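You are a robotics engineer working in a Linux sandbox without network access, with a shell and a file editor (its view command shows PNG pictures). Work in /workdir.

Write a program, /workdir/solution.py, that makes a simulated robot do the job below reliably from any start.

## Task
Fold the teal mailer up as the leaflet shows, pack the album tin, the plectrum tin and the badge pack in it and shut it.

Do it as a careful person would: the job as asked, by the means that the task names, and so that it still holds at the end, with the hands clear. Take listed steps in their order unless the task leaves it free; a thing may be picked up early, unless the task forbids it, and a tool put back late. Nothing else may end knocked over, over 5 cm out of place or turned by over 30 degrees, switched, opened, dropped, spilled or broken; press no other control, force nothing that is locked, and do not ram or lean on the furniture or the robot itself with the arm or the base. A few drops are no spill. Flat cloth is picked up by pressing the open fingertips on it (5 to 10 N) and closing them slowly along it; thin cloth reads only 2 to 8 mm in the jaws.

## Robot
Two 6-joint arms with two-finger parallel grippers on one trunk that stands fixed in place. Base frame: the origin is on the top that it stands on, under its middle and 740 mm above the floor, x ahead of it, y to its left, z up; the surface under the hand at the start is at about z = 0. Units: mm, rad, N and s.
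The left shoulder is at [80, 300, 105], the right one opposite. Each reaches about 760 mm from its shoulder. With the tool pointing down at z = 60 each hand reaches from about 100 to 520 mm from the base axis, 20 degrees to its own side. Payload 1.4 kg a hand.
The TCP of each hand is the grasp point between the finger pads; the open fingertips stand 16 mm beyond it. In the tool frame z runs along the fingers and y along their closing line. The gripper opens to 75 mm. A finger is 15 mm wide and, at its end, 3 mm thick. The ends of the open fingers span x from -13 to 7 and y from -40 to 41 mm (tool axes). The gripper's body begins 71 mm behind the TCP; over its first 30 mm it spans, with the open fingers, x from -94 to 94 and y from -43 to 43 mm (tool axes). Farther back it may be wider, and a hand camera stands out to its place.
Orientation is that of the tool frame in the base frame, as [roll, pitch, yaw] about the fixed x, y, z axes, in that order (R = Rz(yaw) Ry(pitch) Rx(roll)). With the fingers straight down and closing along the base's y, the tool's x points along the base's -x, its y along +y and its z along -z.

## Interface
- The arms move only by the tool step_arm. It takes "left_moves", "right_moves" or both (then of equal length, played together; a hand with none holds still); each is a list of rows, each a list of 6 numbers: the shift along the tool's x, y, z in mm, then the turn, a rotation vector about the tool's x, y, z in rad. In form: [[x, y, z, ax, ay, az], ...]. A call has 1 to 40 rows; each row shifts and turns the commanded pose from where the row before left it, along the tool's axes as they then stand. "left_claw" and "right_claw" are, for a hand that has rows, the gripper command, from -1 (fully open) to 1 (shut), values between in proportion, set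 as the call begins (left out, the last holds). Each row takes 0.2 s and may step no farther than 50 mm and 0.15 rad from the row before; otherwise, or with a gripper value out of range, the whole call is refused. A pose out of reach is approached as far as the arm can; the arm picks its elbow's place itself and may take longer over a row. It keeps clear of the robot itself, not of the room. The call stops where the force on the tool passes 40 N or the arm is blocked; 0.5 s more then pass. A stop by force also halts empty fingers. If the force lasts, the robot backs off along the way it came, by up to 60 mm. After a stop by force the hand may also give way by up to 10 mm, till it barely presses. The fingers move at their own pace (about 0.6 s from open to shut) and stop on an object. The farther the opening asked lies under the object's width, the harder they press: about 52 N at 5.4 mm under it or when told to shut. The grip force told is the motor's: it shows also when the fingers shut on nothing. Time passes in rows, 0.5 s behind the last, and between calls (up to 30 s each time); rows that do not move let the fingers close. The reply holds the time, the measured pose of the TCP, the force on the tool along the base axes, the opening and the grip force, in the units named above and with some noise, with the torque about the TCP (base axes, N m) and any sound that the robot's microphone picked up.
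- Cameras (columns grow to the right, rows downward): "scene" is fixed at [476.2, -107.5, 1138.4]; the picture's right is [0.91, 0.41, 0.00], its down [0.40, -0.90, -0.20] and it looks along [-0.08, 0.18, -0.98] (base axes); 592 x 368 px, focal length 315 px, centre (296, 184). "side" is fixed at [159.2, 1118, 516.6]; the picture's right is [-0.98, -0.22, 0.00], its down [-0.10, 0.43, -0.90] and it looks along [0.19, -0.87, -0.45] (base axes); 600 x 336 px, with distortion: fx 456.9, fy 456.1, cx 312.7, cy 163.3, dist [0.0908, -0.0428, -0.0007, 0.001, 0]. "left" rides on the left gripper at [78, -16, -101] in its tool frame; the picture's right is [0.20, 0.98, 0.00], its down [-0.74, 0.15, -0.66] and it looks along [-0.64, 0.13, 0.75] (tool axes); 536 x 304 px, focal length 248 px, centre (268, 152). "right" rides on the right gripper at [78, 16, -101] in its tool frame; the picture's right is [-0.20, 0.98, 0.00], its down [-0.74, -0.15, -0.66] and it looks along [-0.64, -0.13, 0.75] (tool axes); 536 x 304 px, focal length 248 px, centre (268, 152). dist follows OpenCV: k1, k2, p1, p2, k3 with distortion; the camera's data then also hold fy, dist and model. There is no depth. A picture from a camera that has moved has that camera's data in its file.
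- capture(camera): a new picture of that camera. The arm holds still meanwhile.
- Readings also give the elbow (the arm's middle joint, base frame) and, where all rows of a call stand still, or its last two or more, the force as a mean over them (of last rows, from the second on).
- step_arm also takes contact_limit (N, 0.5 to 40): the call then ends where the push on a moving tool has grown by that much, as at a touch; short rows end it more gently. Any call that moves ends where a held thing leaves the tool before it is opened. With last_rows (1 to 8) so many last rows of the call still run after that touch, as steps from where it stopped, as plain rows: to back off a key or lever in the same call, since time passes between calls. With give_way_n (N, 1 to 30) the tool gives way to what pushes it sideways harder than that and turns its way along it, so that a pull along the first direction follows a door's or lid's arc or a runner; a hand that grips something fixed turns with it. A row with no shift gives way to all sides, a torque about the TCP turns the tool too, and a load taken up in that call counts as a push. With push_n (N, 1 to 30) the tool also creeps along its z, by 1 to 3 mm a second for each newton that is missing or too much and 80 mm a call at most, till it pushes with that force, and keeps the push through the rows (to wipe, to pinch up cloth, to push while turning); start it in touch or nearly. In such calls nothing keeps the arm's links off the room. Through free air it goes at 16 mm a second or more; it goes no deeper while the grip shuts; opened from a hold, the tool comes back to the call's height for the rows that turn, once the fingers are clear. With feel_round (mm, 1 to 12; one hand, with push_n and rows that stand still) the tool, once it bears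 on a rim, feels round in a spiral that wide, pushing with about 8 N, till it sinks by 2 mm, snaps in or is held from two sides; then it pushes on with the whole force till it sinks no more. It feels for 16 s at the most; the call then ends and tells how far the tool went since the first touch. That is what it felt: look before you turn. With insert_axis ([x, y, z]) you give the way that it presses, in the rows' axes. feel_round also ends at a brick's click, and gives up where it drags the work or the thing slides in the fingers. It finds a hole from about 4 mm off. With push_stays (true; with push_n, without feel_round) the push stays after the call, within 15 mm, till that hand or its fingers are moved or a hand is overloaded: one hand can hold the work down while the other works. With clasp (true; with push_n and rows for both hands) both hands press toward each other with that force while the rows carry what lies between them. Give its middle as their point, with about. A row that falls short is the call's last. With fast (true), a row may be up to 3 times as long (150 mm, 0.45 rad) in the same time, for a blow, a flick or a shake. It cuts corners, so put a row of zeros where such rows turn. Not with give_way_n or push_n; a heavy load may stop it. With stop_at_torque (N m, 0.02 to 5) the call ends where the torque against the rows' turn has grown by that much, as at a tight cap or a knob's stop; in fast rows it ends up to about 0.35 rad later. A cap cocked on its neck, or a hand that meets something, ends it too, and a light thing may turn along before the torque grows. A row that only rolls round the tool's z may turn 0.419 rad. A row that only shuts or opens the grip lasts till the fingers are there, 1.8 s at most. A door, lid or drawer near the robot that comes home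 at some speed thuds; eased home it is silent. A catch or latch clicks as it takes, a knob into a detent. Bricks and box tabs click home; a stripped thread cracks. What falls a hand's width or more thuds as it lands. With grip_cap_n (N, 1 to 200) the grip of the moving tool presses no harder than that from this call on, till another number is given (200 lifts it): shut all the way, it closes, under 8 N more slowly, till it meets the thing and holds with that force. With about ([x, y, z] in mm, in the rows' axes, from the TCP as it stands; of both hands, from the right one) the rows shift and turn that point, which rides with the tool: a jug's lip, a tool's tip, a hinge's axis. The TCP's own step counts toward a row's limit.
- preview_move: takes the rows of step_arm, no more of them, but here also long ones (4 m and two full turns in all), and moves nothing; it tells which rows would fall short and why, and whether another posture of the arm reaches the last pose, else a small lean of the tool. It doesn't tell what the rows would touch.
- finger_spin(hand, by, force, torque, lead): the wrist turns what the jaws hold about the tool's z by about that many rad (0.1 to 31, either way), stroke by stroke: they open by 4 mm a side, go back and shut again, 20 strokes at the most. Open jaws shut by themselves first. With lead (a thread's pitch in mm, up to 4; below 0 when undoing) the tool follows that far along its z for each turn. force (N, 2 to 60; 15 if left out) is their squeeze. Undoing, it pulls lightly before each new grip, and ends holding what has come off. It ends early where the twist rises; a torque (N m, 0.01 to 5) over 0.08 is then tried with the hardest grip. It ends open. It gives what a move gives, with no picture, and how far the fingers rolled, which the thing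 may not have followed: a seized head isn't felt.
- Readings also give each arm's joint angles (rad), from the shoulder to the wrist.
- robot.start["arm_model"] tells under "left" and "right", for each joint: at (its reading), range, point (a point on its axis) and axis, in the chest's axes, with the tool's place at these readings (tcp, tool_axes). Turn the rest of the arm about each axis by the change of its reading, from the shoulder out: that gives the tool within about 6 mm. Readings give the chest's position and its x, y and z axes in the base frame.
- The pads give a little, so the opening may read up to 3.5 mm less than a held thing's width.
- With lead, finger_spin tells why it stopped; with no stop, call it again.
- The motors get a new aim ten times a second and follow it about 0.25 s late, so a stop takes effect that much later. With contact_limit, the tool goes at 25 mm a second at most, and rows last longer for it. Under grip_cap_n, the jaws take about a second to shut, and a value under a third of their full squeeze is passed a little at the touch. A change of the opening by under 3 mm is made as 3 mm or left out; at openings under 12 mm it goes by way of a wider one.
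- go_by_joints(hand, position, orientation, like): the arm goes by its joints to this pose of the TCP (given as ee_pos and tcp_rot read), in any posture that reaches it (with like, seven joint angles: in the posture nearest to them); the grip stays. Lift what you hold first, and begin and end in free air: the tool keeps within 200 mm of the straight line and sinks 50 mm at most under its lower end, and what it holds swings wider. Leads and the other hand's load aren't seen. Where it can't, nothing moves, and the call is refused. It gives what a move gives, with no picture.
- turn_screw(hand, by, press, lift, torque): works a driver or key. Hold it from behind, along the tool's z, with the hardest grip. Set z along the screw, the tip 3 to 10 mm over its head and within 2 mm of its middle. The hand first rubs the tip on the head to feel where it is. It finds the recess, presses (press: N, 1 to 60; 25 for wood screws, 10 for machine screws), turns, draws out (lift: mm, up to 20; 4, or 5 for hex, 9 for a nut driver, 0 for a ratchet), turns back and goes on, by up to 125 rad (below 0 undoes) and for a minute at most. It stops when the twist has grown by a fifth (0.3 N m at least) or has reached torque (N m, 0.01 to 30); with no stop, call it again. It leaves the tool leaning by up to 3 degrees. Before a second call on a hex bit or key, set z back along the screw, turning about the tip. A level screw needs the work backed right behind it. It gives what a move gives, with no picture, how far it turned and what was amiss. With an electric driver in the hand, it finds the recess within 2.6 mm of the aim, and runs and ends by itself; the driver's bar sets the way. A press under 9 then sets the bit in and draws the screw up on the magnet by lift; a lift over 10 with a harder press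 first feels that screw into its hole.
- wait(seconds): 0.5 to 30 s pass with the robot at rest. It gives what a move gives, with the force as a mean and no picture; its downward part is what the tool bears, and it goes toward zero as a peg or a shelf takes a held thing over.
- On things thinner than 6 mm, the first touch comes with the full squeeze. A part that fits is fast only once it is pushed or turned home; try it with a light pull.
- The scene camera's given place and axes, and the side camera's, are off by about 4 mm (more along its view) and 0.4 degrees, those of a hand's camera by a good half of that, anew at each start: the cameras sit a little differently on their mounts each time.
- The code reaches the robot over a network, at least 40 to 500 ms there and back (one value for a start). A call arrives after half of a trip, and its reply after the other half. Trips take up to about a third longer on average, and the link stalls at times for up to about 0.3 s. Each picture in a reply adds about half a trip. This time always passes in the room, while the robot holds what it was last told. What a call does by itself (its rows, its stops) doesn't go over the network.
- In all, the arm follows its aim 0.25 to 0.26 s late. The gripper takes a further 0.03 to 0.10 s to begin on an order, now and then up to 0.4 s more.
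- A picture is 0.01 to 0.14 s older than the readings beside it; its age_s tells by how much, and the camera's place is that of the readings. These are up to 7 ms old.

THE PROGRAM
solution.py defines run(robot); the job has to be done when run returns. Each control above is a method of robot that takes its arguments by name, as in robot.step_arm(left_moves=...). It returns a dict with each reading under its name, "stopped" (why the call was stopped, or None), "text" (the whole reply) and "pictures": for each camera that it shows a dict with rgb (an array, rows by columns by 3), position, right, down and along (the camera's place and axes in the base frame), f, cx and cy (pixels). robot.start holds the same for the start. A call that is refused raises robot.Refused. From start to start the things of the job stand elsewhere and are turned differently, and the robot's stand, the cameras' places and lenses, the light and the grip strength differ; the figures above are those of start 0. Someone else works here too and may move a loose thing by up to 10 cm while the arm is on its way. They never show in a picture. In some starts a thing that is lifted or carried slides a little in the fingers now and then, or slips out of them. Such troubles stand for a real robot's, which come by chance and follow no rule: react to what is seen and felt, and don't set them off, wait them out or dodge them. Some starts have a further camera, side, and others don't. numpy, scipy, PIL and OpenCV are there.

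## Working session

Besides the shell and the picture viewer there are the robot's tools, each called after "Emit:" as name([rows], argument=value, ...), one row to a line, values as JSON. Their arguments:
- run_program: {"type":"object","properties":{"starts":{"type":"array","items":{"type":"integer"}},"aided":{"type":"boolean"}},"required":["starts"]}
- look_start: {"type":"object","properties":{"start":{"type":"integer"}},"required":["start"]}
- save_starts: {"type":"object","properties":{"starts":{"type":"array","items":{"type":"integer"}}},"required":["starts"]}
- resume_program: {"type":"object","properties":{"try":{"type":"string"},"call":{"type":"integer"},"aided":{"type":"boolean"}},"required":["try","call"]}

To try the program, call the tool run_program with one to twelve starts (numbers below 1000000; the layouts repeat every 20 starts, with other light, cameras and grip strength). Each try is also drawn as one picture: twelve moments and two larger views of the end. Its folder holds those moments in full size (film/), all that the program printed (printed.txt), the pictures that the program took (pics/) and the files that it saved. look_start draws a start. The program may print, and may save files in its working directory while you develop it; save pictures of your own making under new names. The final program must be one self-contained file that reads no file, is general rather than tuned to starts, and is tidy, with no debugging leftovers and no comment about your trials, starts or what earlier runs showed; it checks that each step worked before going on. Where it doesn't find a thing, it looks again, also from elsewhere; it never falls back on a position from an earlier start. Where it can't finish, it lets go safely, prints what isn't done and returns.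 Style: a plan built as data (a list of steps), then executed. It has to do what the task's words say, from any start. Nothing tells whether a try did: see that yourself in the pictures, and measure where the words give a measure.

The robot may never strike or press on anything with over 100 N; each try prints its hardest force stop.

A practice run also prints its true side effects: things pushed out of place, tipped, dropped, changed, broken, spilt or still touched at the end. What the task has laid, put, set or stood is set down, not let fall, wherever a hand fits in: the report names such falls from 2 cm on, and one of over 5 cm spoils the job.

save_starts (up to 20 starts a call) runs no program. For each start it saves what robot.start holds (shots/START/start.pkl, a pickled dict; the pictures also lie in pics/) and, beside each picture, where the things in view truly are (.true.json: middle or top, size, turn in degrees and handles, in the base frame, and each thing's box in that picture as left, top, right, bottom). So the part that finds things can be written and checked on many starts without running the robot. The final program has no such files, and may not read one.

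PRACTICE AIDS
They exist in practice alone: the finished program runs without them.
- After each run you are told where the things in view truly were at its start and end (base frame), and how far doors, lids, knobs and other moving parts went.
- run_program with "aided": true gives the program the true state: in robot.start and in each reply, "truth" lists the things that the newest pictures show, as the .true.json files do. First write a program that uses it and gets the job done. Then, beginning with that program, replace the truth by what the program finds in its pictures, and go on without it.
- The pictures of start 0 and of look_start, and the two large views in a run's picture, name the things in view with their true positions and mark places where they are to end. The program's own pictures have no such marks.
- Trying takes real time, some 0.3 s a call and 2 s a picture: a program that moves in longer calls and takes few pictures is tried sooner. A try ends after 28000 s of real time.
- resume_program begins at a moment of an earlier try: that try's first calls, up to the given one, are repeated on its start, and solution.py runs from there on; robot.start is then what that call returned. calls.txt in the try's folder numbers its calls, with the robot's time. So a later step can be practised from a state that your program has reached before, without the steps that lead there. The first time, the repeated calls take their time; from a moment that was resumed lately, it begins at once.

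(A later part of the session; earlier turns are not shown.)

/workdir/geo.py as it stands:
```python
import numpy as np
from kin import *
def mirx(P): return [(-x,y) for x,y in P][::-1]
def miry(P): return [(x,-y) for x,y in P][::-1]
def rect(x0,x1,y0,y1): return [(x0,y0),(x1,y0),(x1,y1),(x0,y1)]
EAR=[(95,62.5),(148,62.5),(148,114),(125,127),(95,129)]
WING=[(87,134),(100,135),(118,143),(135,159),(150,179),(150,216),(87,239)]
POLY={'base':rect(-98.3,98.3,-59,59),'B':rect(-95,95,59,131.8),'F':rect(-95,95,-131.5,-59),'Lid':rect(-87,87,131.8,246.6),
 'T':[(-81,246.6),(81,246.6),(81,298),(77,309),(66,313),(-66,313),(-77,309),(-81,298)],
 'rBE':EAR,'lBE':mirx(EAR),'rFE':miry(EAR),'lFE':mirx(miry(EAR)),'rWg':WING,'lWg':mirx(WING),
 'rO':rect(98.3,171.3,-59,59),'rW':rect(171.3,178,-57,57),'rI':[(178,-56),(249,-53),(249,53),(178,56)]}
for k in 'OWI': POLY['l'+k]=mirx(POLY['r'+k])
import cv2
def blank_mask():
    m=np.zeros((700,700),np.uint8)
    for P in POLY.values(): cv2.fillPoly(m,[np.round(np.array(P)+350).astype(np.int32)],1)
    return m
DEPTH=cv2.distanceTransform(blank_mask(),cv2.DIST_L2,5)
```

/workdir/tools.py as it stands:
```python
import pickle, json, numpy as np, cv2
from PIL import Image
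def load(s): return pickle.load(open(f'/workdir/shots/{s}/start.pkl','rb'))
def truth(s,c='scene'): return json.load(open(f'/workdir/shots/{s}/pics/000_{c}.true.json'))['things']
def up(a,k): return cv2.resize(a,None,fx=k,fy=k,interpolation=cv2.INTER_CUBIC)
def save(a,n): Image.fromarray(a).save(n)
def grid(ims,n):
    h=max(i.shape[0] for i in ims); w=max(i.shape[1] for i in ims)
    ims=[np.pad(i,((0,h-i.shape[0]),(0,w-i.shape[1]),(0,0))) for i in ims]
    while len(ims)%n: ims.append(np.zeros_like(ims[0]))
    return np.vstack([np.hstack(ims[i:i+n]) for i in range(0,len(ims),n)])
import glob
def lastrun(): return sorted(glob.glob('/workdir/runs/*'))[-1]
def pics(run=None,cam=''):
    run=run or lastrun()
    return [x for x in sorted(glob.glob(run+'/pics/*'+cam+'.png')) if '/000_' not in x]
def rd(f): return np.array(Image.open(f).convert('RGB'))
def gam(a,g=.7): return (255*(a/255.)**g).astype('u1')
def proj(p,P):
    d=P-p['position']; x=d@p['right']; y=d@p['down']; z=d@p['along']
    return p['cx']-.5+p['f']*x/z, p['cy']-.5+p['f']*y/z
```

```bash
cd /workdir; cat src/c_view.py dbg.py tmp/cal1.py build.py
```

```text
# ---------------------------------------------------------------- pictures

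class View:
    """One picture, how teal each pixel is, and where its camera is believed to be."""

    def __init__(self, name, picture):
        self.name, self.rgb = name, np.ascontiguousarray(picture['rgb'])
        self.f, self.centre = picture['f'], vec(picture['cx'], picture['cy']) - .5
        if picture.get('dist') is not None:
            (cx, cy), f = self.centre, self.f
            lens = np.array([[f, 0, cx], [0, picture.get('fy', f), cy], [0, 0, 1]])
            plain = np.array([[f, 0, cx], [0, f, cy], [0, 0, 1]])
            self.rgb = cv2.undistort(self.rgb, lens, np.array(picture['dist']), None, plain)
        self.told = (np.array(picture['position'], float),
                     squared_up(np.array([picture['right'], picture['down'], picture['along']]).T))
        self.place, self.axes = self.told
        self.size = np.array(self.rgb.shape[1::-1])
        red, green, blue = cv2.split(cv2.GaussianBlur(self.rgb.astype(np.float32), (0, 0), .6))
        self.excess = green - red - np.maximum(blue - 1.15 * green, 0) * 1.5
        self.teal = self.excess / (green + red + 12)
        self.robot_depth = np.full(self.teal.shape, 1e5, np.float32)

    def project(self, points):
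        local = (points - self.place) @ self.axes
        depth = np.maximum(local[..., 2], 1)
        return self.centre + self.f * local[..., :2] / depth[..., None], local[..., 2]

    def rays(self, pixels):
        pixels = (np.asarray(pixels, float) - self.centre) / self.f
        return np.concatenate([pixels, np.ones_like(pixels[..., :1])], -1) @ self.axes.T

    def on_plane(self, pixels, height):
        rays = self.rays(pixels)
        return self.place + rays * (height - self.place[2]) / np.minimum(rays[..., 2:], -1e-3)

    def outline(self, points):
        """The picture of a convex solid, cut off just before the camera."""
        depth = self.project(points)[1] - 15
        front, behind = np.nonzero(depth > 0)[0], np.nonzero(depth <= 0)[0]
        if not len(front):
            return None
        cuts = [points[a] + (points[b] - points[a]) * depth[a] / (depth[a] - depth[b]) for a in front for b in behind]
        return cv2.convexHull(self.project(np.array([*points[front], *cuts]))[0].astype(np.float32))[:, 0]

    def mask_robot(self, solids):
        self.robot_depth[:] = 1e5
        for depth, solid in sorted(((self.project(s)[1].min(), s) for s in solids), key=lambda pair: -pair[0]):
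            hull = self.outline(solid)
            if hull is not None:
                cv2.fillConvexPoly(self.robot_depth, hull.round().astype(np.int32), float(depth))
        self.robot_depth = cv2.erode(self.robot_depth, np.ones((5, 5)))

    def sample(self, image, pixels):
        pixels = pixels.astype(np.float32)
        return cv2.remap(image, pixels[..., 0], pixels[..., 1], cv2.INTER_LINEAR, borderMode=cv2.BORDER_REPLICATE)

    def silhouette(self, mailer, border=0):
        mask = np.zeros(self.size[::-1] + 2 * border, np.uint8)
        for name, (R, t) in mailer.frames().items():
            hull = self.outline(PANELS[name].corners @ R.T + t)
            if hull is not None:
                cv2.fillConvexPoly(mask, ((hull + border) * 8).round().astype(np.int32), 1, shift=3)
        return mask

    def evidence(self):
        """+1 where the picture shows teal, -1 where it doesn't, 0 where the robot may hide it."""
        return np.where(self.teal > TEAL, 1, np.where(self.robot_depth < 1e4, 0, -1)).astype(np.float32)

    def best_shift(self, mailer, reach):
        """The shift in pixels that lays the mailer's silhouette best on the teal, and how well."""
        template = self.silhouette(mailer, reach).astype(np.float32)
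        score = cv2.matchTemplate(template, self.evidence(), cv2.TM_CCORR)
        _, best, _, where = cv2.minMaxLoc(score)
        return reach - vec(*where), best


TEAL = .13


def first_card(view, frames, pixels):
    """How deep along each pixel's ray the nearest panel lies."""
    rays, nearest = view.rays(pixels), np.full(len(pixels), np.inf)
    for name, (R, t) in frames.items():
        eye, way = (view.place - t) @ R, rays @ R
        for face in (-HALF_CARD, HALF_CARD):
            depth = (face - eye[2]) / np.where(np.abs(way[:, 2]) < 1e-6, 1e-6, way[:, 2])
            inside = ((eye + way * depth[:, None]) @ PANELS[name].outward.T <= PANELS[name].limits).all(1)
            nearest = np.where(inside & (depth > 0), np.minimum(nearest, depth), nearest)
    return nearest


class Edges:
    """The points where a view should show teal card end, and how far off it does end."""

    def __init__(self, view, mailer, reach):
        self.view, self.mailer, self.frames = view, mailer, mailer.frames()
        rows = []
        for index, (name, (R, t)) in enumerate(self.frames.items()):
            panel = PANELS[name]
            face = R[:, 2] * np.sign((view.place - t) @ R[:, 2])
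            count = len(panel.points)
            rows.append(np.c_[panel.points @ R.T + t + face * HALF_CARD, panel.normals @ R.T,
                              np.tile(face, (count, 1)), panel.cut, np.full(count, index)])
        rows = np.vstack(rows)
        pixels, depth = view.project(rows[:, :3])
        keep = (depth > 40) & (pixels > 4).all(1) & (pixels < view.size - 5).all(1)
        rows, pixels, depth = rows[keep], pixels[keep], depth[keep]
        points, outward, face = rows[:, :3], rows[:, 3:6], rows[:, 6:9]
        along = view.project(points + np.cross(outward, face))[0] - pixels
        along /= np.linalg.norm(along, axis=1, keepdims=True) + 1e-9
        across = along[:, ::-1] * (1, -1)
        inward = ((view.project(points - 25 * outward)[0] - pixels) * across).sum(1)
        across *= -np.sign(inward)[:, None]
        strip = ((view.project(points - 2 * HALF_CARD * face)[0] - pixels) * across).sum(1)
        column, row = pixels.round().astype(int).T
        seen = (first_card(view, self.frames, view.project(points - .5 * outward)[0]) > depth - 4)
        seen &= (view.robot_depth[row, column] > depth) & (np.abs(inward) > 3)
        seen &= np.isfinite(first_card(view, self.frames, pixels - 2.5 * across))
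        bare = np.isinf(first_card(view, self.frames, pixels + (np.maximum(strip, 0)[:, None] + 1.5) * across))
        bare &= np.isinf(first_card(view, self.frames, pixels + (np.maximum(strip, 0)[:, None] + 4) * across))
        keep = seen & (bare | (rows[:, 9] > 0) & (strip > 1.5))
        self.points, self.panel, self.depth = points[keep], rows[keep, 10].astype(int), depth[keep]
        self.pixels, self.across, self.bare = pixels[keep], across[keep], bare[keep]
        self.offset = self.search(along[keep], reach) if keep.any() else np.zeros(0)

    def search(self, along, reach):
        steps = np.arange(-reach - 3, reach + 3.1, .5)
        line = self.pixels[:, None] + steps[:, None] * self.across[:, None]
        excess, teal = (np.mean([self.view.sample(image, line + k * along[:, None]) for k in (-1.5, 0, 1.5)], 0)
                        for image in (self.view.excess, self.view.teal))
        fall = np.zeros_like(excess)
        fall[:, 2:-2] = excess[:, :-4] - excess[:, 4:]
        before, here, after = fall[:, 5:-7], fall[:, 6:-6], fall[:, 7:-5]
        inside = np.maximum(teal[:, :-12], teal[:, 2:-10])
        outside = np.minimum(teal[:, 8:-4], teal[:, 10:-2])
        is_edge = (here >= before) & (here > after) & (here > 4) & (inside > TEAL) & (outside < .5 * inside)
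        is_edge &= here > .25 * excess[:, 2:-10]
        offsets = steps[6:-6] + .25 * (before - after) / np.minimum(before - 2 * here + after, -1e-6)
        pick = np.where(is_edge, np.abs(offsets), np.inf).argmin(1)
        index = np.arange(len(pick))
        return np.where(is_edge[index, pick], offsets[index, pick], np.inf)

    def gradients(self):
        """How each offset shrinks with the mailer's shift and turn, its creases, and the camera's shift and turn."""
        view = self.view
        local = np.c_[self.across, -(self.across * (self.pixels - view.centre)).sum(1) / view.f]
        pull = local @ view.axes.T * (view.f / self.depth)[:, None]
        creases = np.zeros((len(pull), len(CREASES)))
        for column, name in enumerate(CREASES):
            R, t = self.frames[name]
            moved = np.array([name in panel.chain for panel in PANELS.values()])[self.panel]
            swing = np.cross(R @ PANELS[name].axis, self.points - R @ PANELS[name].crease - t)
            creases[:, column] = moved * (swing * pull).sum(1) * np.pi / 180
        own = np.c_[pull, np.cross(self.points - self.mailer.place, pull), creases]
        return own, -np.c_[pull, np.cross(self.points - view.place, pull)]
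from core import *
import pickle
from tools import up,grid,save,gam
np.set_printoptions(precision=1,suppress=True,linewidth=170)
NAME={'front':'front wall','back':'back wall','lid':'lid','tuck':'tuck flap'}
for h in HANDS: NAME.update({h+' '+a:h+' '+b for a,b in (('front ear','front ear'),('back ear','back ear'),('wing','lid wing'),('outer','outer wall'),('top','wall top'),('inner','inner wall'))})
def true_mailer(truth,old=None):
    T={t['name']:t for t in truth}; ang=dict(old.angles) if old else {}
    ang.update({k:T['teal mailer '+v]['now'] for k,v in NAME.items() if 'teal mailer '+v in T})
    if 'teal mailer' not in T: return old.but(ang) if old else None
    m=T['teal mailer']; return Mailer([*m['centre'][:2],0],rz(m['yaw']),ang)
def overlay(v,E,k=2):
    im=up(gam(v.rgb),k).copy(); edge=cv2.morphologyEx((v.robot_depth<1e4).astype('u1'),cv2.MORPH_GRADIENT,np.ones((2,2)))
    im[cv2.resize(edge,None,fx=k,fy=k,interpolation=0)>0]=(80,80,255)
    for p,a,o in zip(E.pixels,E.across,E.offset):
        q=lambda x:tuple((((x+.5)*k-.5)*4).round().astype(int))
        cv2.circle(im,q(p),5,(255,0,0) if abs(o)>2 else (255,255,0),-1,16,2)
        if np.isfinite(o) and abs(o)>2: cv2.line(im,q(p),q(p+a*o),(255,0,255),1,16,2)
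    return im if v.name=='scene' else im[::-1,::-1].copy()
import sys,time; sys.path.insert(0,'/workdir')
from dbg import *
out={}; ims=[]; RES=[]
for s in (0,2,5,9):
    D=pickle.load(open(f'/workdir/runs/048_start{s}/cal.pkl','rb')); arms={h:Arm(D[0]['am'][h],vec(0,0,105)) for h in HANDS}
    m=true_mailer(D[0]['last']['truth']); T={t['name']:t for t in D[0]['last']['truth']}
    a=np.array(T['teal mailer left inner wall']['centre'])-T['teal mailer right inner wall']['centre']; m.axes=rz(np.degrees(np.arctan2(-a[1],-a[0])))
    rows=[]
    for d in D:
        t0=time.time(); v=View(d['cam'],d['pic']); L=d['last']; q={h:np.array(L[h+'_joint angles'])[JOINTS] for h in HANDS}
        v.mask_robot([x for h in HANDS for i,x in enumerate(arms[h].solids(q[h],L[h+'_gripper_width'])) if h!=v.name or i<5])
        sh,_=v.best_shift(m,40); v.axes=v.axes@turned([sh[1]/v.f,-sh[0]/v.f,0])
        for reach in (16,12,8,5,3,3,2):
            E=Edges(v,m,reach); ok=np.isfinite(E.offset); J=E.gradients()[1][ok]; r=E.offset[ok]; x=np.zeros(6)
            for it in range(4):
                w=1/(1+((r-J@x)/(reach/4))**2); x=np.linalg.solve((J.T*w)@J+np.diag([1e-3]*3+[10]*3),(J.T*w)@r)
            v.place=v.place+x[:3]; v.axes=turned(x[3:])@v.axes
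        E=Edges(v,m,3); ok=np.abs(E.offset)<2
        C=np.linalg.inv(J.T@J)*.5
        dp=v.place-v.told[0]; dr=np.degrees(rotvec(v.axes@v.told[1].T))
        if s==0: print(v.name,ok.sum(),len(ok),'rms %.2f mean %.2f'%(E.offset[ok].std(),E.offset[ok].mean()),dp,dr,'%.2fs'%(time.time()-t0))
        if s==0 and len(ims)<20: ims.append(overlay(v,E))
        rows.append(dict(cam=v.name,q=q,told=v.told,fit=(v.place,v.axes),H=J.T@J,n=ok.sum(),N=len(ok),L=L,cmd=d['cmd']))
        if v.name!='scene':
            fl=(E.points-m.place)@m.axes; RES.append(np.c_[E.panel,fl[:,:2],E.offset*E.depth/v.f,E.offset][ok])
    out[s]=(rows,D[0]['am'])
pickle.dump(out,open('/workdir/tmp/cal_fit.pkl','wb')); np.save('/workdir/tmp/res.npy',np.vstack(RES))
save(grid([cv2.resize(i,(804,456),interpolation=cv2.INTER_AREA) for i in (ims[0],ims[1],ims[5],ims[17])],2),'/workdir/tmp/a.png')
import glob
open('/workdir/core.py','w').write(''.join(open(f).read() for f in sorted(glob.glob('/workdir/src/*.py'))))
```

```bash
cd /workdir; cat ops.py
```

```text
from lib import *
from geo import *
J1={'left':np.array([60,300.]),'right':np.array([60,-300.])}
HUB=np.array([0,52.,0])
def wrap(a): return (a+180)%360-180
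def natural(h,p,lean=15):
    d=np.array(p[:2])-J1[h]; return ori(np.degrees(np.arctan2(-d[1],-d[0])),lean)
def pose_of(b):
    m=things(b.see())['teal mailer']; return np.array(m['centre'])*[1,1,0],m['yaw']
def tipz(b,h):
    p,R=b.meas(h); return (p+R@[0,0,16])
SITES=[]
for sx in (1,-1):
    for p,n,cone in [((249,0),(1,0),20),((148,-90),(1,0),20),((148,90),(1,0),20),((150,197),(1,0),15),((81,278),(1,0),20),((45,-131.5),(0,-1),22),((35,313),(0,1),22),
                     ((148,58),(1,1),50),((148,-58),(1,-1),50),((86,243),(.55,.83),40)]:
        SITES.append((np.array([p[0]*sx,p[1],0.]),unit([n[0]*sx,n[1],0]),cone))
def stroke(b,c,yaw,c2,yaw2,hub=HUB):
    n=max(2,int(abs(yaw2-yaw)/5),int(np.linalg.norm(c2-c)/12)); h0=c+rz(yaw)@hub; h1=c2+rz(yaw2)@hub
    path=[(h0+(h1-h0)*f-rz(yaw+(yaw2-yaw)*f)@hub,rz(yaw+(yaw2-yaw)*f)) for f in np.linspace(0,1,n+1)]
    trk=lambda p: np.array([cc+M@p for cc,M in path])
    def cost(h,W):
        r=np.linalg.norm(W[:,:2]-J1[h],axis=1)
        return max(r.max()-400,0)+max(200-r.min(),0)*2+max(140-W[:,0].min(),0)*2
    best=None
    for A in SITES:
        for B in SITES:
            if A is B: continue
            u=unit(A[0]-B[0])
            if u@A[1]<np.cos(np.radians(A[2])) or -u@B[1]<np.cos(np.radians(B[2])): continue
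            Wa,Wb=trk(A[0]),trk(B[0]); sep=(Wa[:,1]-Wb[:,1]).min()
            t=cost('left',Wa)+cost('right',Wb)+max(150-sep,0)*4+abs(np.cross(u,hub-A[0])[2])*.1+(A[2]<30)*10+(B[2]<30)*10
            if best is None or t<best[0]: best=(t,A,B,u)
    t,A,B,u=best; S={'left':A,'right':B}; U={'left':u,'right':-u}
    print('sites',A[0],B[0],t)
    R={h:natural(h,trk(S[h][0])[n//2],8+max(0,np.linalg.norm(trk(S[h][0])[:,:2]-J1[h],axis=1).max()-410)*.2) for h in H}
    out={h:trk(S[h][0]+S[h][1]*(28 if S[h][2]>30 else 20)) for h in H}
    inn={h:trk(S[h][0]-U[h]*16) for h in H}
    at=lambda h,p,z: tipat(p+[0,0,z],R[h])
    b.go(**{h:[at(h,out[h][0],35)] for h in H},left_claw=1,right_claw=1)
    b.move(**{h:[at(h,out[h][0],-10)] for h in H},step=10)
    z={h:tipz(b,h)[2]-5 for h in H}
    b.move(**{h:[at(h,inn[h][0],z[h])] for h in H},step=10)
    print('z',z,[(rz(-yaw)@(tipz(b,h)-c),np.array(b.last[h+'_wrist_force'])) for h in H])
    b.move(**{h:[at(h,inn[h][k],z[h]) for k in range(1,n+1)] for h in H},hold=1)
    print('end',[(rz(-yaw2)@(tipz(b,h)-c2),np.array(b.last[h+'_wrist_force'])) for h in H])
    b.move(**{h:[at(h,out[h][n],z[h]+3),at(h,out[h][n],40)] for h in H},step=20)
def park(b):
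    T=things(b.see()); K=b.kin['right']
    for name,spot in [('album tin',(230,-420)),('badge pack',(330,-420)),('plectrum tin',(430,-420))]:
        if name not in T: print('missing',name); continue
        t=T[name]; best=None
        for flip in (0,180):
            for fwd in range(-10,41,5):
                R=ori(t['yaw']+flip,fwd); p=np.array([*t['centre'][:2],4.])
                q,e=K.ik(*tipat(p+[0,0,50],R)); sc=min(K.margin(q).min(),.15)-abs(fwd)*.002-e
                if best is None or sc>best[0]: best=(sc,R,fwd)
        _,R,fwd=best
        b.go(right=[tipat(p+[0,0,50],R)],right_claw=-1); b.move(right=[tipat(p,R)],step=15); b.move(right=[tipat(p,R)],right_claw=1,hold=2)
        R2=ori(180,fwd); p2=np.array([*spot,5.])
        b.move(right=[tipat(p+[0,0,40],R)]); b.go(right=[tipat(p2+[0,0,40],R2)]); b.move(right=[tipat(p2,R2)],step=15)
        b.move(right=[tipat(p2,R2)],right_claw=-1,hold=2); b.move(right=[tipat(p2+[0,0,60],R2)])
def bring(b,hub2,yaw2):
    for it in range(7):
        c,yaw=pose_of(b); d=wrap(yaw2-yaw); h=c+rz(yaw)@HUB; print('pose',c,yaw,'hub',h)
        if abs(d)<4 and np.linalg.norm(h-hub2)<12: return
        t=0 if np.linalg.norm(h-hub2)>50 else d/np.ceil(max(1,abs(d))/62)
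        stroke(b,c,yaw,hub2-rz(yaw+t)@HUB,yaw+t)
class Loc:
    """moves given in the mailer's frame"""
    def __init__(s,b):
        s.b=b; s.c,s.yaw=pose_of(b); s.M=rz(s.yaw)
    def at(s,p,R,off=(0,0,16)): return tipat(s.c+s.M@np.array(p,float),s.M@R,off)
    def tip(s,h,off=(0,0,16)):
        p,R=s.b.meas(h); return s.M.T@(p+R@np.array(off,float)-s.c)
    def F(s,h): return s.M.T@np.array(s.b.last[h+'_wrist_force'])
    def rep(s,tag,*hs):
        print(tag,*[f"{h[0]} {s.tip(h)} F{s.F(h)}" for h in hs],angs(s.b.last))
def rx(d): return rv([np.radians(d),0,0])
def ry(d): return rv([0,np.radians(d),0])
Z=np.array([0,0,1.])
def lean(u,t,cam):
    """fingers point t deg toward horizontal direction u"""
    return rv(np.cross(-Z,unit(u))*np.radians(t))@ori(cam)
def hold(L,h,p,R,N=22,claw=1):
    b=L.b; p=np.array([p[0],p[1],3.]); b.go(**{h:[L.at(p+40*Z,R)],h+'_claw':claw})
    b.move(**{h:[L.at(p+2*Z,R),loaded(b,h,L.at(p,R),-N*Z)]},step=10); b.st[h+'_up']=[L.at(p+3*Z,R),L.at(p+45*Z,R)]
def unhold(L,h): L.b.move(**{h:L.b.st[h+'_up']},step=20)
def edge_lift(L,h,hinge,u,length,cam,N,tilts,name,angles=(8,14,20,26,32,40)):
    b=L.b; hinge=np.array(hinge,float); u=np.array(u,float); e=hinge+u*length
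    R=lambda t: lean(-u,t,cam)
    P=lambda p,t,F: loaded(b,h,L.at(p,R(t)),L.M@np.array(F,float))
    t0,t1=tilts
    b.go(**{h:[L.at(e+15*u+35*Z,R(t0))],h+'_claw':1}); b.move(**{h:[P(e+15*u-3*Z,t0,-5*Z)]},step=10); z0=L.tip(h)[2]
    A=lambda: things(b.last)['teal mailer '+name]['now']
    b.move(**{h:[P(e+3*u+z0*Z,t0,-N*u-6*Z)]},step=10); s=f'{name} N{N} {tilts} z0 {z0:.1f} d {(L.tip(h)-e)@u:.1f} a0 {A()} F{L.F(h)}'
    b.move(**{h:[P(e+3*u+(z0+3)*Z,t0,-N*u+1*Z)]},step=3); s+=f' | {A()}'
    for a in angles:
        c,n=np.cos(np.radians(a)),np.sin(np.radians(a)); v=u*c+Z*n; w=Z*c-u*n
        b.move(**{h:[P(hinge+v*length+3*u+z0*Z,t0+(t1-t0)*a/40,-N*v+w*(1.5+.08*a))]},step=4)
        d=np.linalg.norm(L.tip(h)-hinge)-length; s+=f' | {a}: {A()} d{d:.0f}'
        if d<-15: break
    b.move(**{h:[L.at(e+20*u+(L.tip(h)[2]+3)*Z,R(t0))]},step=15)
    print(s,'rest',A(),angs(b.last).split('|')[1]); return A()
def cs(a): return np.cos(np.radians(a)),np.sin(np.radians(a))
def arcp(hinge,u,r,a,back=4):
    c,n=cs(a); v=u*c+Z*n; w=Z*c-u*n
    return np.array(hinge,float)+1.5*Z+v*r-w*back,w
def A(b,k):
    b.note(); return b.st['ang'].get(k,0)
def fpinch(X,cam,fwd,ang,s=58):
    """TCP pose on the front wall, mailer frame"""
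    c,n=cs(ang); return np.array([X,-59-s*c,1.5+s*n]),rx(90-ang)@ori(cam,fwd)
def grab(L,h,X,cam,fwd,ang,ang2=None):
    b=L.b; p,R=fpinch(X,cam,fwd,ang); up=rx(90-ang)@Z; o=(0,0,0)
    b.go(**{h:[L.at(p+up*60,R,o)],h+'_claw':-.3}); b.move(**{h:[L.at(p,R,o)]},step=15)
    b.move(**{h:[L.at(p,R,o)],h+'_claw':1},hold=2); b.st[h+'_grip']=(p,R); b.st[h+'_ang']=ang
def letgo(b,h):
    p,R=b.cmd[h]; b.move(**{h:[(p,R)],h+'_claw':-.3},hold=2); b.move(**{h:[(p+60*Z,R)]},step=20)
def carry(L,h,c2,yaw2,dz=2):
    b=L.b; p,R=b.st[h+'_grip']; n=max(2,int(abs(yaw2-L.yaw)/6),int(np.linalg.norm(c2-L.c)/15)); W=[]
    for f in np.linspace(0,1,n+1):
        M=rz(L.yaw+(yaw2-L.yaw)*f); W.append((L.c+(c2-L.c)*f+M@p+dz*Z,M@R))
    b.move(**{h:W+[(W[-1][0]-dz*Z,W[-1][1])]},hold=1)

def tool(sx,el,az,roll):
    """pointing inward from side sx, az toward +Y; roll 0 = camera toward -Y, 90 = camera down, -90 up"""
    c,n=cs(el); ca,na=cs(az); z=np.array([-sx*c*ca,c*na,-n]); hx=unit(np.cross(z,Z)); hx*=np.sign(hx@[-sx*na,-ca,0]); dn=unit(-Z-z*(-Z@z))
    x=hx*cs(roll)[0]+dn*cs(roll)[1]; return np.column_stack([x,np.cross(z,x),z])
SX={'left':-1,'right':1}
def run_path(L,h,path,name,step=12,claw=1,first=True):
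    """path: segments of (X,Y,z,el,az,roll[,F]) for the right side, mirrored for the left hand"""
    b=L.b; sx=SX[h]
    def P(X,Y,z,el,az,ro,F=None):
        pose=L.at((sx*X,Y,z),tool(sx,el,az,ro))
        return pose if F is None else loaded(b,h,pose,L.M@(np.array(F,float)*[sx,1,1]))
    if first: b.go(**{h:[P(*w) for w in path[0]],h+'_claw':claw}); path=path[1:]
    for seg in path:
        b.move(**{h:[P(*w) for w in seg]},step=step)
        print(name,np.array(seg[-1][:3]),'tip',L.tip(h)*[sx,1,1],'F',L.F(h)*[sx,1,1],angs(b.last))
BE=[[(190,110,70,40,12,-20)],[(128,100,27,40,12,-20)],[(133,52,25,40,12,-20)],[(120,29,25,40,12,-20)],[(95,22,29,40,24,-20)],[(73,33,32,40,36,-20)],[(62,47,30,40,36,-20)],[(58,57,28,40,36,-20)],[(56,64,26,40,36,-20)],[(62,25,45,40,36,-20),(80,10,95,40,30,-20),(170,0,110,40,20,-20)]]
FE=[[(200,-60,110,40,-15,80),(170,-110,70,40,-15,80)],[(126,-100,42,40,-15,80)],[(133,-54,38,40,-15,80)],[(120,-31,38,40,-15,80)],[(95,-22,39,40,-15,80)],[(73,-28,39,40,-15,80)],[(62,-41,38,40,-24,80)],[(58,-52,38,40,-24,80)],[(56,-60,38,40,-24,80)],[(62,-25,50,40,-20,80),(80,-10,100,40,-15,80),(170,0,110,40,-15,80)]]
def front_wall(b,N=19):
    L=Loc(b); b.go(right=[L.at((-40,-170,60),ori(180))])
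    RH=lean([0,-1,0],25,170)
    hold(L,'left',(-25,28),RH,19)
    for i in range(4):
        L=Loc(b)
        if edge_lift(L,'right',(-25,-59,0),(0,-1,0),72.5,180,13,(-4,-8),'front wall',(10,18,26,34,45))>8: break
    L=Loc(b); at=L.at
    u=np.array([0,-1.,0]); hg=(-25,-59,0); R=lean(-u,45,180); h='right'
    b.go(right=[at((-25,-150,25),R)]); b.move(right=[at((-25,-145,4),R),at((-25,-119,5),R)],step=10)
    P=lambda a,r,n: loaded(b,h,at(arcp(hg,u,r,a)[0],R),L.M@arcp(hg,u,r,a)[1]*n)
    b.move(right=[P(a,58,4) for a in (25,40,55,70,85,100,115,130,140)],step=14); L.rep('over',h)
    b.move(right=[P(150,60,10),P(160,60,N)],step=6); L.rep('press',h)
    b.move(right=[at((-25,-30,45),R),at((-25,-70,70),R),at((-25,-120,100),R)],step=15); L.rep('rest',h)
    unhold(L,'left')
def back_wall(b,N=19):
    L=Loc(b); at=L.at; u=np.array([0,1.,0]); R=lean(-u,50,180); RH=lean([0,-1,0],25,170)
    b.go(left=[at((-25,150,90),RH),at((-60,335,60),R)])
    RH=lean([1,0,0],25,-90); b.go(right=[at((-190,-130,100),RH),at((-190,-10,90),RH)])
    hold(L,'right',(-160,15),RH,18)
    hg=(-55,59,0); h='left'
    b.move(left=[at((-55,330,5),R),at((-55,298,6),R)],step=12); L.rep('under',h)
    P=lambda a,r,n=None: loaded(b,h,at(arcp(hg,u,r,a)[0],R),L.M@arcp(hg,u,r,a)[1]*(n or 240/r))
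    b.move(left=[P(*x) for x in [(8,238),(16,236),(25,233),(35,230),(45,226),(55,222),(65,218),(80,214),(100,210),(95,150),(92,100),(90,62),(105,60),(120,60),(130,60),(140,60)]],step=20); L.rep('over',h)
    b.move(left=[P(150,60,10),P(160,60,N)],step=6); L.rep('press',h); b.see('side')
    b.move(left=[at((-55,30,45),R),at((-55,70,70),R),at((-55,150,90),R)],step=15); L.rep('rest',h)
    unhold(L,'right')
def turn(b):
    L=Loc(b)
    b.go(left=[(np.array([250,330,150.]),ori(180,10))],right=[L.at((-185,-30,100),lean([1,0,0],20,-90)),L.at((-170,-110,120),ori(235,10))])
    grab(L,'right',-20,180,10,A(b,'F')); L.rep('grab','right')
    carry(L,'right',np.array([310,-30,0.]),-55); print(angs(b.see()))
    letgo(b,'right'); L=Loc(b)
    p,R=b.cmd['right']; b.move(right=[(p+[-20,-20,20],R)])
    grab(L,'right',55,0,30,A(b,'F')); L.rep('grab','right')
    carry(L,'right',np.array([300,0,0.]),-90); print(angs(b.see()))
BE[0:2]=[[(185,115,70,40,12,-20)],[(122,105,27,40,12,-20)]]
FE[0:2]=[[(190,-60,110,40,-15,80),(160,-112,70,40,-15,80)],[(122,-102,42,40,-15,80)]]
def swap(b,h):
    """hand h takes the front wall over"""
    o='left' if h=='right' else 'right'; sx=SX[h]; L=Loc(b)
    letgo(b,o); b.go(**{o:[L.at((-sx*190,-20,150),tool(-sx,50,10,30))]}); L=Loc(b)
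    b.go(**{h:[L.at((sx*150,-60,150),ori(90-90*sx,30))]})
    grab(L,h,sx*55,90-90*sx,30,A(b,'F')); L.rep('grab',h)
def tip_box(L,o,deg):
    b=L.b; p,R=b.st[o+'_grip']; sx=SX[o]; a=np.array([sx*98.,0,0]); r=ry(sx*deg)
    b.move(**{o:[L.at(a+r@(p-a),r@R,(0,0,0))]},step=6,hold=1)
def side_wall(b,h,Y=-12):
    L=Loc(b); sx=SX[h]; o='left' if h=='right' else 'right'
    def P(X,z,t,w=0,fwd=10,F=None):
        pose=L.at((sx*X,Y,z),ry(sx*t)@ori(-90,fwd),(0,sx*w/2,16))
        return pose if F is None else loaded(b,h,pose,L.M@np.array([sx*F[0],0,F[1]]),(0,sx*w/2,16))
    def rep(tag):
        w=b.last[h+'_gripper_width']; print(tag,'B',L.tip(h,(0,sx*w/2,16))*[sx,1,1],'w',w,'F',L.F(h)*[sx,1,1],angs(b.last))
    arc=lambda a,r=128:(98.3+r*cs(a)[0]+4*cs(a)[1],1.5+r*cs(a)[1]-4*cs(a)[0])
    top=lambda a,r=52:(95+(-r*cs(a)[1]+4*cs(a)[0]),74.5+r*cs(a)[0]+4*cs(a)[1])
    b.go(**{h:[P(230,120,45),P(275,45,55)],h+'_claw':1})
    b.move(**{h:[P(272,14,55)]},step=12)
    tip_box(L,o,7)
    b.move(**{h:[P(228,14,55)]},step=12)
    b.move(**{h:[P(*arc(12),55)]},step=12); tip_box(L,o,0)
    b.move(**{h:[P(*arc(a),55) for a in (22,35)]},step=12)
    b.move(**{h:[P(*arc(35),55,75)],h+'_claw':-1},step=13)
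    for aa in ((50,65,80,90,98),):
        b.move(**{h:[P(*arc(a),45,75) for a in aa]},step=14); rep(aa)
    for a,t in ((30,38),(50,28),(70,18),(90,8)):
        b.move(**{h:[P(*top(a),t,75,20,(-2*cs(a)[0],-2*cs(a)[1]))]},step=12); rep(('top',a))
    b.see(h)
    for X,z in ((44,65),(45,52),(49,38),(56,25)):
        b.move(**{h:[P(X,z,0,75,20,(1,-3))]},step=10); rep(('down',X,z))
    latch(L,h,Y)
def latch(L,h,Y=-12):
    b=L.b; sx=SX[h]
    def P(X,z,t=0,F=None):
        pose=L.at((sx*X,Y,z),ry(sx*t)@ori(-90,20))
        return pose if F is None else loaded(b,h,pose,-F*Z)
    def rep(tag): print(tag,L.tip(h)*[sx,1,1],'w',b.last[h+'_gripper_width'],b.last[h+'_gripper_force'],'F',L.F(h)*[sx,1,1],angs(b.last,'B F %sO %sW %sI'%((h[0],)*3)))
    n=0
    for k in range(3):
        b.move(**{h:[P(95,32)],h+'_claw':1},grip_cap_n=200 if k==0 else 35,hold=4); rep('full'); n+=b.last['text'].count('click')
        b.move(**{h:[P(95,32)],h+'_claw':.6},hold=3); n+=b.last['text'].count('click')
        if n>=2: break
        b.move(**{h:[P(95,32)],h+'_claw':1},grip_cap_n=8,hold=5); rep('light'); n+=b.last['text'].count('click')
        for F in (16,24,28):
            if n>=2: break
            b.move(**{h:[P(95,27,0,F)]},step=5,hold=1); rep(F); n+=b.last['text'].count('click')
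        b.move(**{h:[P(95,30)]},step=10)
        if n>=2: break
    b.move(**{h:[P(95,32)],h+'_claw':0},grip_cap_n=200,hold=3); rep('open')
    b.move(**{h:[P(95,100),P(150,130,10)]},step=20); rep('away')
def set_front(L,o,ang):
    b=L.b; p,R=b.st[o+'_grip']; a=np.array([0,-59,1.5]); r=rx(b.st[o+'_ang']-ang)
    b.st[o+'_grip']=(a+r@(p-a),r@R); b.st[o+'_ang']=ang; b.move(**{o:[L.at(*b.st[o+'_grip'],(0,0,0))]},step=6,hold=1)
NUDGE=[[(200,60,140,35,10,0),(200,170,125,35,30,0)],[(130,170,125,35,30,0)],[(128,100,140,35,20,0),(128,62,142,35,10,0)],[(128,110,140,35,10,0),(200,110,140,35,10,0),(220,20,140,35,10,0)]]
def pack(b):
    h='right'
    for i,(name,wd) in enumerate([('album tin',56),('plectrum tin',48),('badge pack',45)]):
        t=things(b.see())[name]; L=Loc(b); yaw=180+wrap(2*t['yaw'])/2; R=ori(yaw,25); p=np.array([*t['centre'][:2],5.])+rz(yaw)@[5,0,0]
        b.go(right=[tipat(p+100*Z,R)],right_claw=-1); b.move(right=[tipat(p,R)],step=15); b.move(right=[tipat(p,R)],right_claw=1,hold=3)
        print(name,b.last['right_gripper_width'],b.last['right_wrist_force'])
        b.move(right=[tipat(p+115*Z,R)]); R2=ori(-90,25); z=9+16*i
        b.go(right=[L.at((100,-45,115),R2),L.at((0,-45,115),R2)]); b.move(right=[L.at((0,-12,85),R2),L.at((0,-4,60),R2),L.at((0,-4,z),R2)],step=15); L.rep('down',h)
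        b.move(right=[L.at((0,-4,z),R2)],right_claw=1-(wd+10)/37.5,hold=3)
        b.move(right=[L.at((0,-4,60),R2),L.at((0,-12,85),R2),L.at((0,-45,115),R2)]); b.go(right=[L.at((170,-60,130),R2)])
        t=things(b.see()).get(name); print(t and (L.M.T@(t['centre']-L.c),t['yaw']-L.yaw),angs(b.last,'F'))
def wing(L,h,el=20,z=130,Y0=64):
    b=L.b; sx=SX[h]; R=tool(sx,el,0,90); off=(0,37.5*np.sign(R[:,1]@[0,-1,0]),16)
    P=lambda a,r=48: L.at((sx*(87+r*cs(a)[0]),Y0-r*cs(a)[1],z),R,off)
    rep=lambda tag: print(tag,L.tip(h,off)*[sx,1,1],'w',b.last[h+'_gripper_width'],'F',L.F(h)*[sx,1,1],angs(b.last,'B Lid T lWg rWg'))
    b.go(**{h:[L.at((sx*190,-10,z+10),tool(sx,35,25,70),off),L.at((sx*175,Y0+25,z),tool(sx,el+8,15,90),off)],h+'_claw':-1})
    b.move(**{h:[P(-28,52)]},step=20)
    for aa in ((0,20,45),(70,90),(110,125,135)): b.move(**{h:[P(a) for a in aa]},step=14); rep(aa[-1])
    b.move(**{h:[L.at((sx*55,Y0-3,z),R)],h+'_claw':1},hold=4); rep('pinch'); b.st[h+'_wing']=(R,off,z,Y0)
HL=np.array([0,60.5,74.5])
def lidp(L,lam,p,R,off=(0,0,16)): return L.at(HL+rx(lam)@(np.array(p,float)-HL),rx(lam)@R,off)
def lidpt(lam,p): return HL+rx(lam)@(np.array(p,float)-HL)
def shut(L,z=134):
    b=L.b; R,off,_,Y0=b.st['left_wing']; rep=lambda t: print(t,'l',L.tip('left'),L.F('left'),'r',L.tip('right'),L.F('right'),angs(b.last,'B Lid T lWg rWg'))
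    LP=lambda lam: lidp(L,lam,(-55,Y0-3,z),R)
    W=lambda a,lam=0,r=46: L.at(lidpt(lam,(87+r*cs(a)[0]+4*cs(a)[1],Y0-r*cs(a)[1]+4*cs(a)[0],z)),tool(1,30,np.interp(a,[-25,90],[0,15]),70))
    b.go(right=[L.at((150,-60,150),tool(1,45,20,50)),L.at((190,20,z+10),tool(1,35,25,70)),L.at((175,Y0+25,z),tool(1,30,15,70))],right_claw=1)
    b.move(right=[W(-28,0,52)],step=20)
    b.move(right=[W(a) for a in (0,20,45,70,90,112)],step=14); rep('wing')
    for ll in ((5,10,15,20),(25,30,35,40)):
        b.move(left=[LP(l) for l in ll],right=[W(112,l) for l in ll],step=25); rep(ll[-1])
    p,Rr=b.cmd['right']; b.move(right=[(p+L.M@[70,-10,25],Rr)],left=[LP(45)],step=20); rep('wing in')
def shut2(L,z=134,X=25,r=48):
    b=L.b; rep=lambda t: print(t,'l',L.tip('left'),L.F('left'),'r',L.tip('right'),L.F('right'),b.last['right_gripper_width'],angs(b.last,'Lid T lWg rWg'))
    def onT(t,lam,r): return lidpt(lam,(X,60.5-r*cs(t)[1]+2*cs(t)[0],189.3+r*cs(t)[0]+2*cs(t)[1]))
    def onL(lam,r,X=X): return lidpt(lam,(X,62.5,189.3-r))
    def RR(t,f=35): return rx(t)@ori(0,f)
    fo=(0,37.5*np.sign(RR(0)[:,1]@[0,-1,0]),16)
    def T(t,lam,r,F=4.5):
        d=lam+t; n=np.array([0,-cs(d)[0],-cs(d)[1]])
        return loaded(b,'right',L.at(onT(t,lam,r),RR(np.interp(d,[50,125],[15,0]),np.interp(d,[50,125],[45,35])),fo),L.M@n*F,fo)
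    def V(t,lam,F=3):
        a,c=onT(t,lam,r),onL(lam,r); d=c-a
        return loaded(b,'right',L.at((a+c)/2,RR(np.degrees(np.arctan2(d[2],d[1])))),-F*Z),1-np.linalg.norm(d)/37.5
    lam=A(b,'Lid')
    b.go(right=[L.at((150,-70,205),RR(20,50),fo),L.at((X,-45,215),RR(15,48),fo)],right_claw=-1); b.move(right=[T(-5,lam,54,0)])
    for tt in ((10,30,50),(65,82)): b.move(right=[T(t,lam,54) for t in tt],step=14); rep(('T',tt[-1]))
    for t in (90,100,112,124): p,c=V(t,lam); b.move(right=[p],right_claw=c,step=8,hold=1); rep(('V',t))
    p,Rl=b.cmd['left']; LP=lambda dY=0,dX=0,dz=0: (p+L.M@rx(lam)@[dX,dY,dz],Rl)
    b.move(left=[LP(4)],left_claw=.35,hold=3); rep('open')
    b.move(left=[LP(4,-60,20)],step=15); rep('out')
    R3=tool(-1,50,25,90); b.go(left=[L.at((-130,-20,160),R3)])
    for ll in ((50,55),(60,65)): b.move(right=[V(124,l,4)[0] for l in ll],step=8); rep(('in',ll[-1]))
    b.see('left'); b.see('side')
    b.move(left=[L.at(onL(45,30,-55),R3),loaded(b,'left',L.at(onL(66,30,-55),R3),-4*Z)],step=15); rep('top')
    b.move(right=[V(124,65,0)[0]],right_claw=-1,hold=3); rep('open')
    p,R=b.cmd['right']; b.move(right=[(p+L.M@[40,-25,55],R),(p+L.M@[130,-35,60],R)]); rep('away')
    for l,F in ((72,4),(80,5),(88,6),(90,12),(90,18)): b.move(left=[loaded(b,'left',L.at(onL(l,30,-55),R3),-F*Z)],step=8); rep(l)
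    b.move(left=[L.at(onL(90,30,-55),R3),L.at((-55,-30,110),R3),L.at((-150,-40,160),R3)],step=10); rep('off')
```

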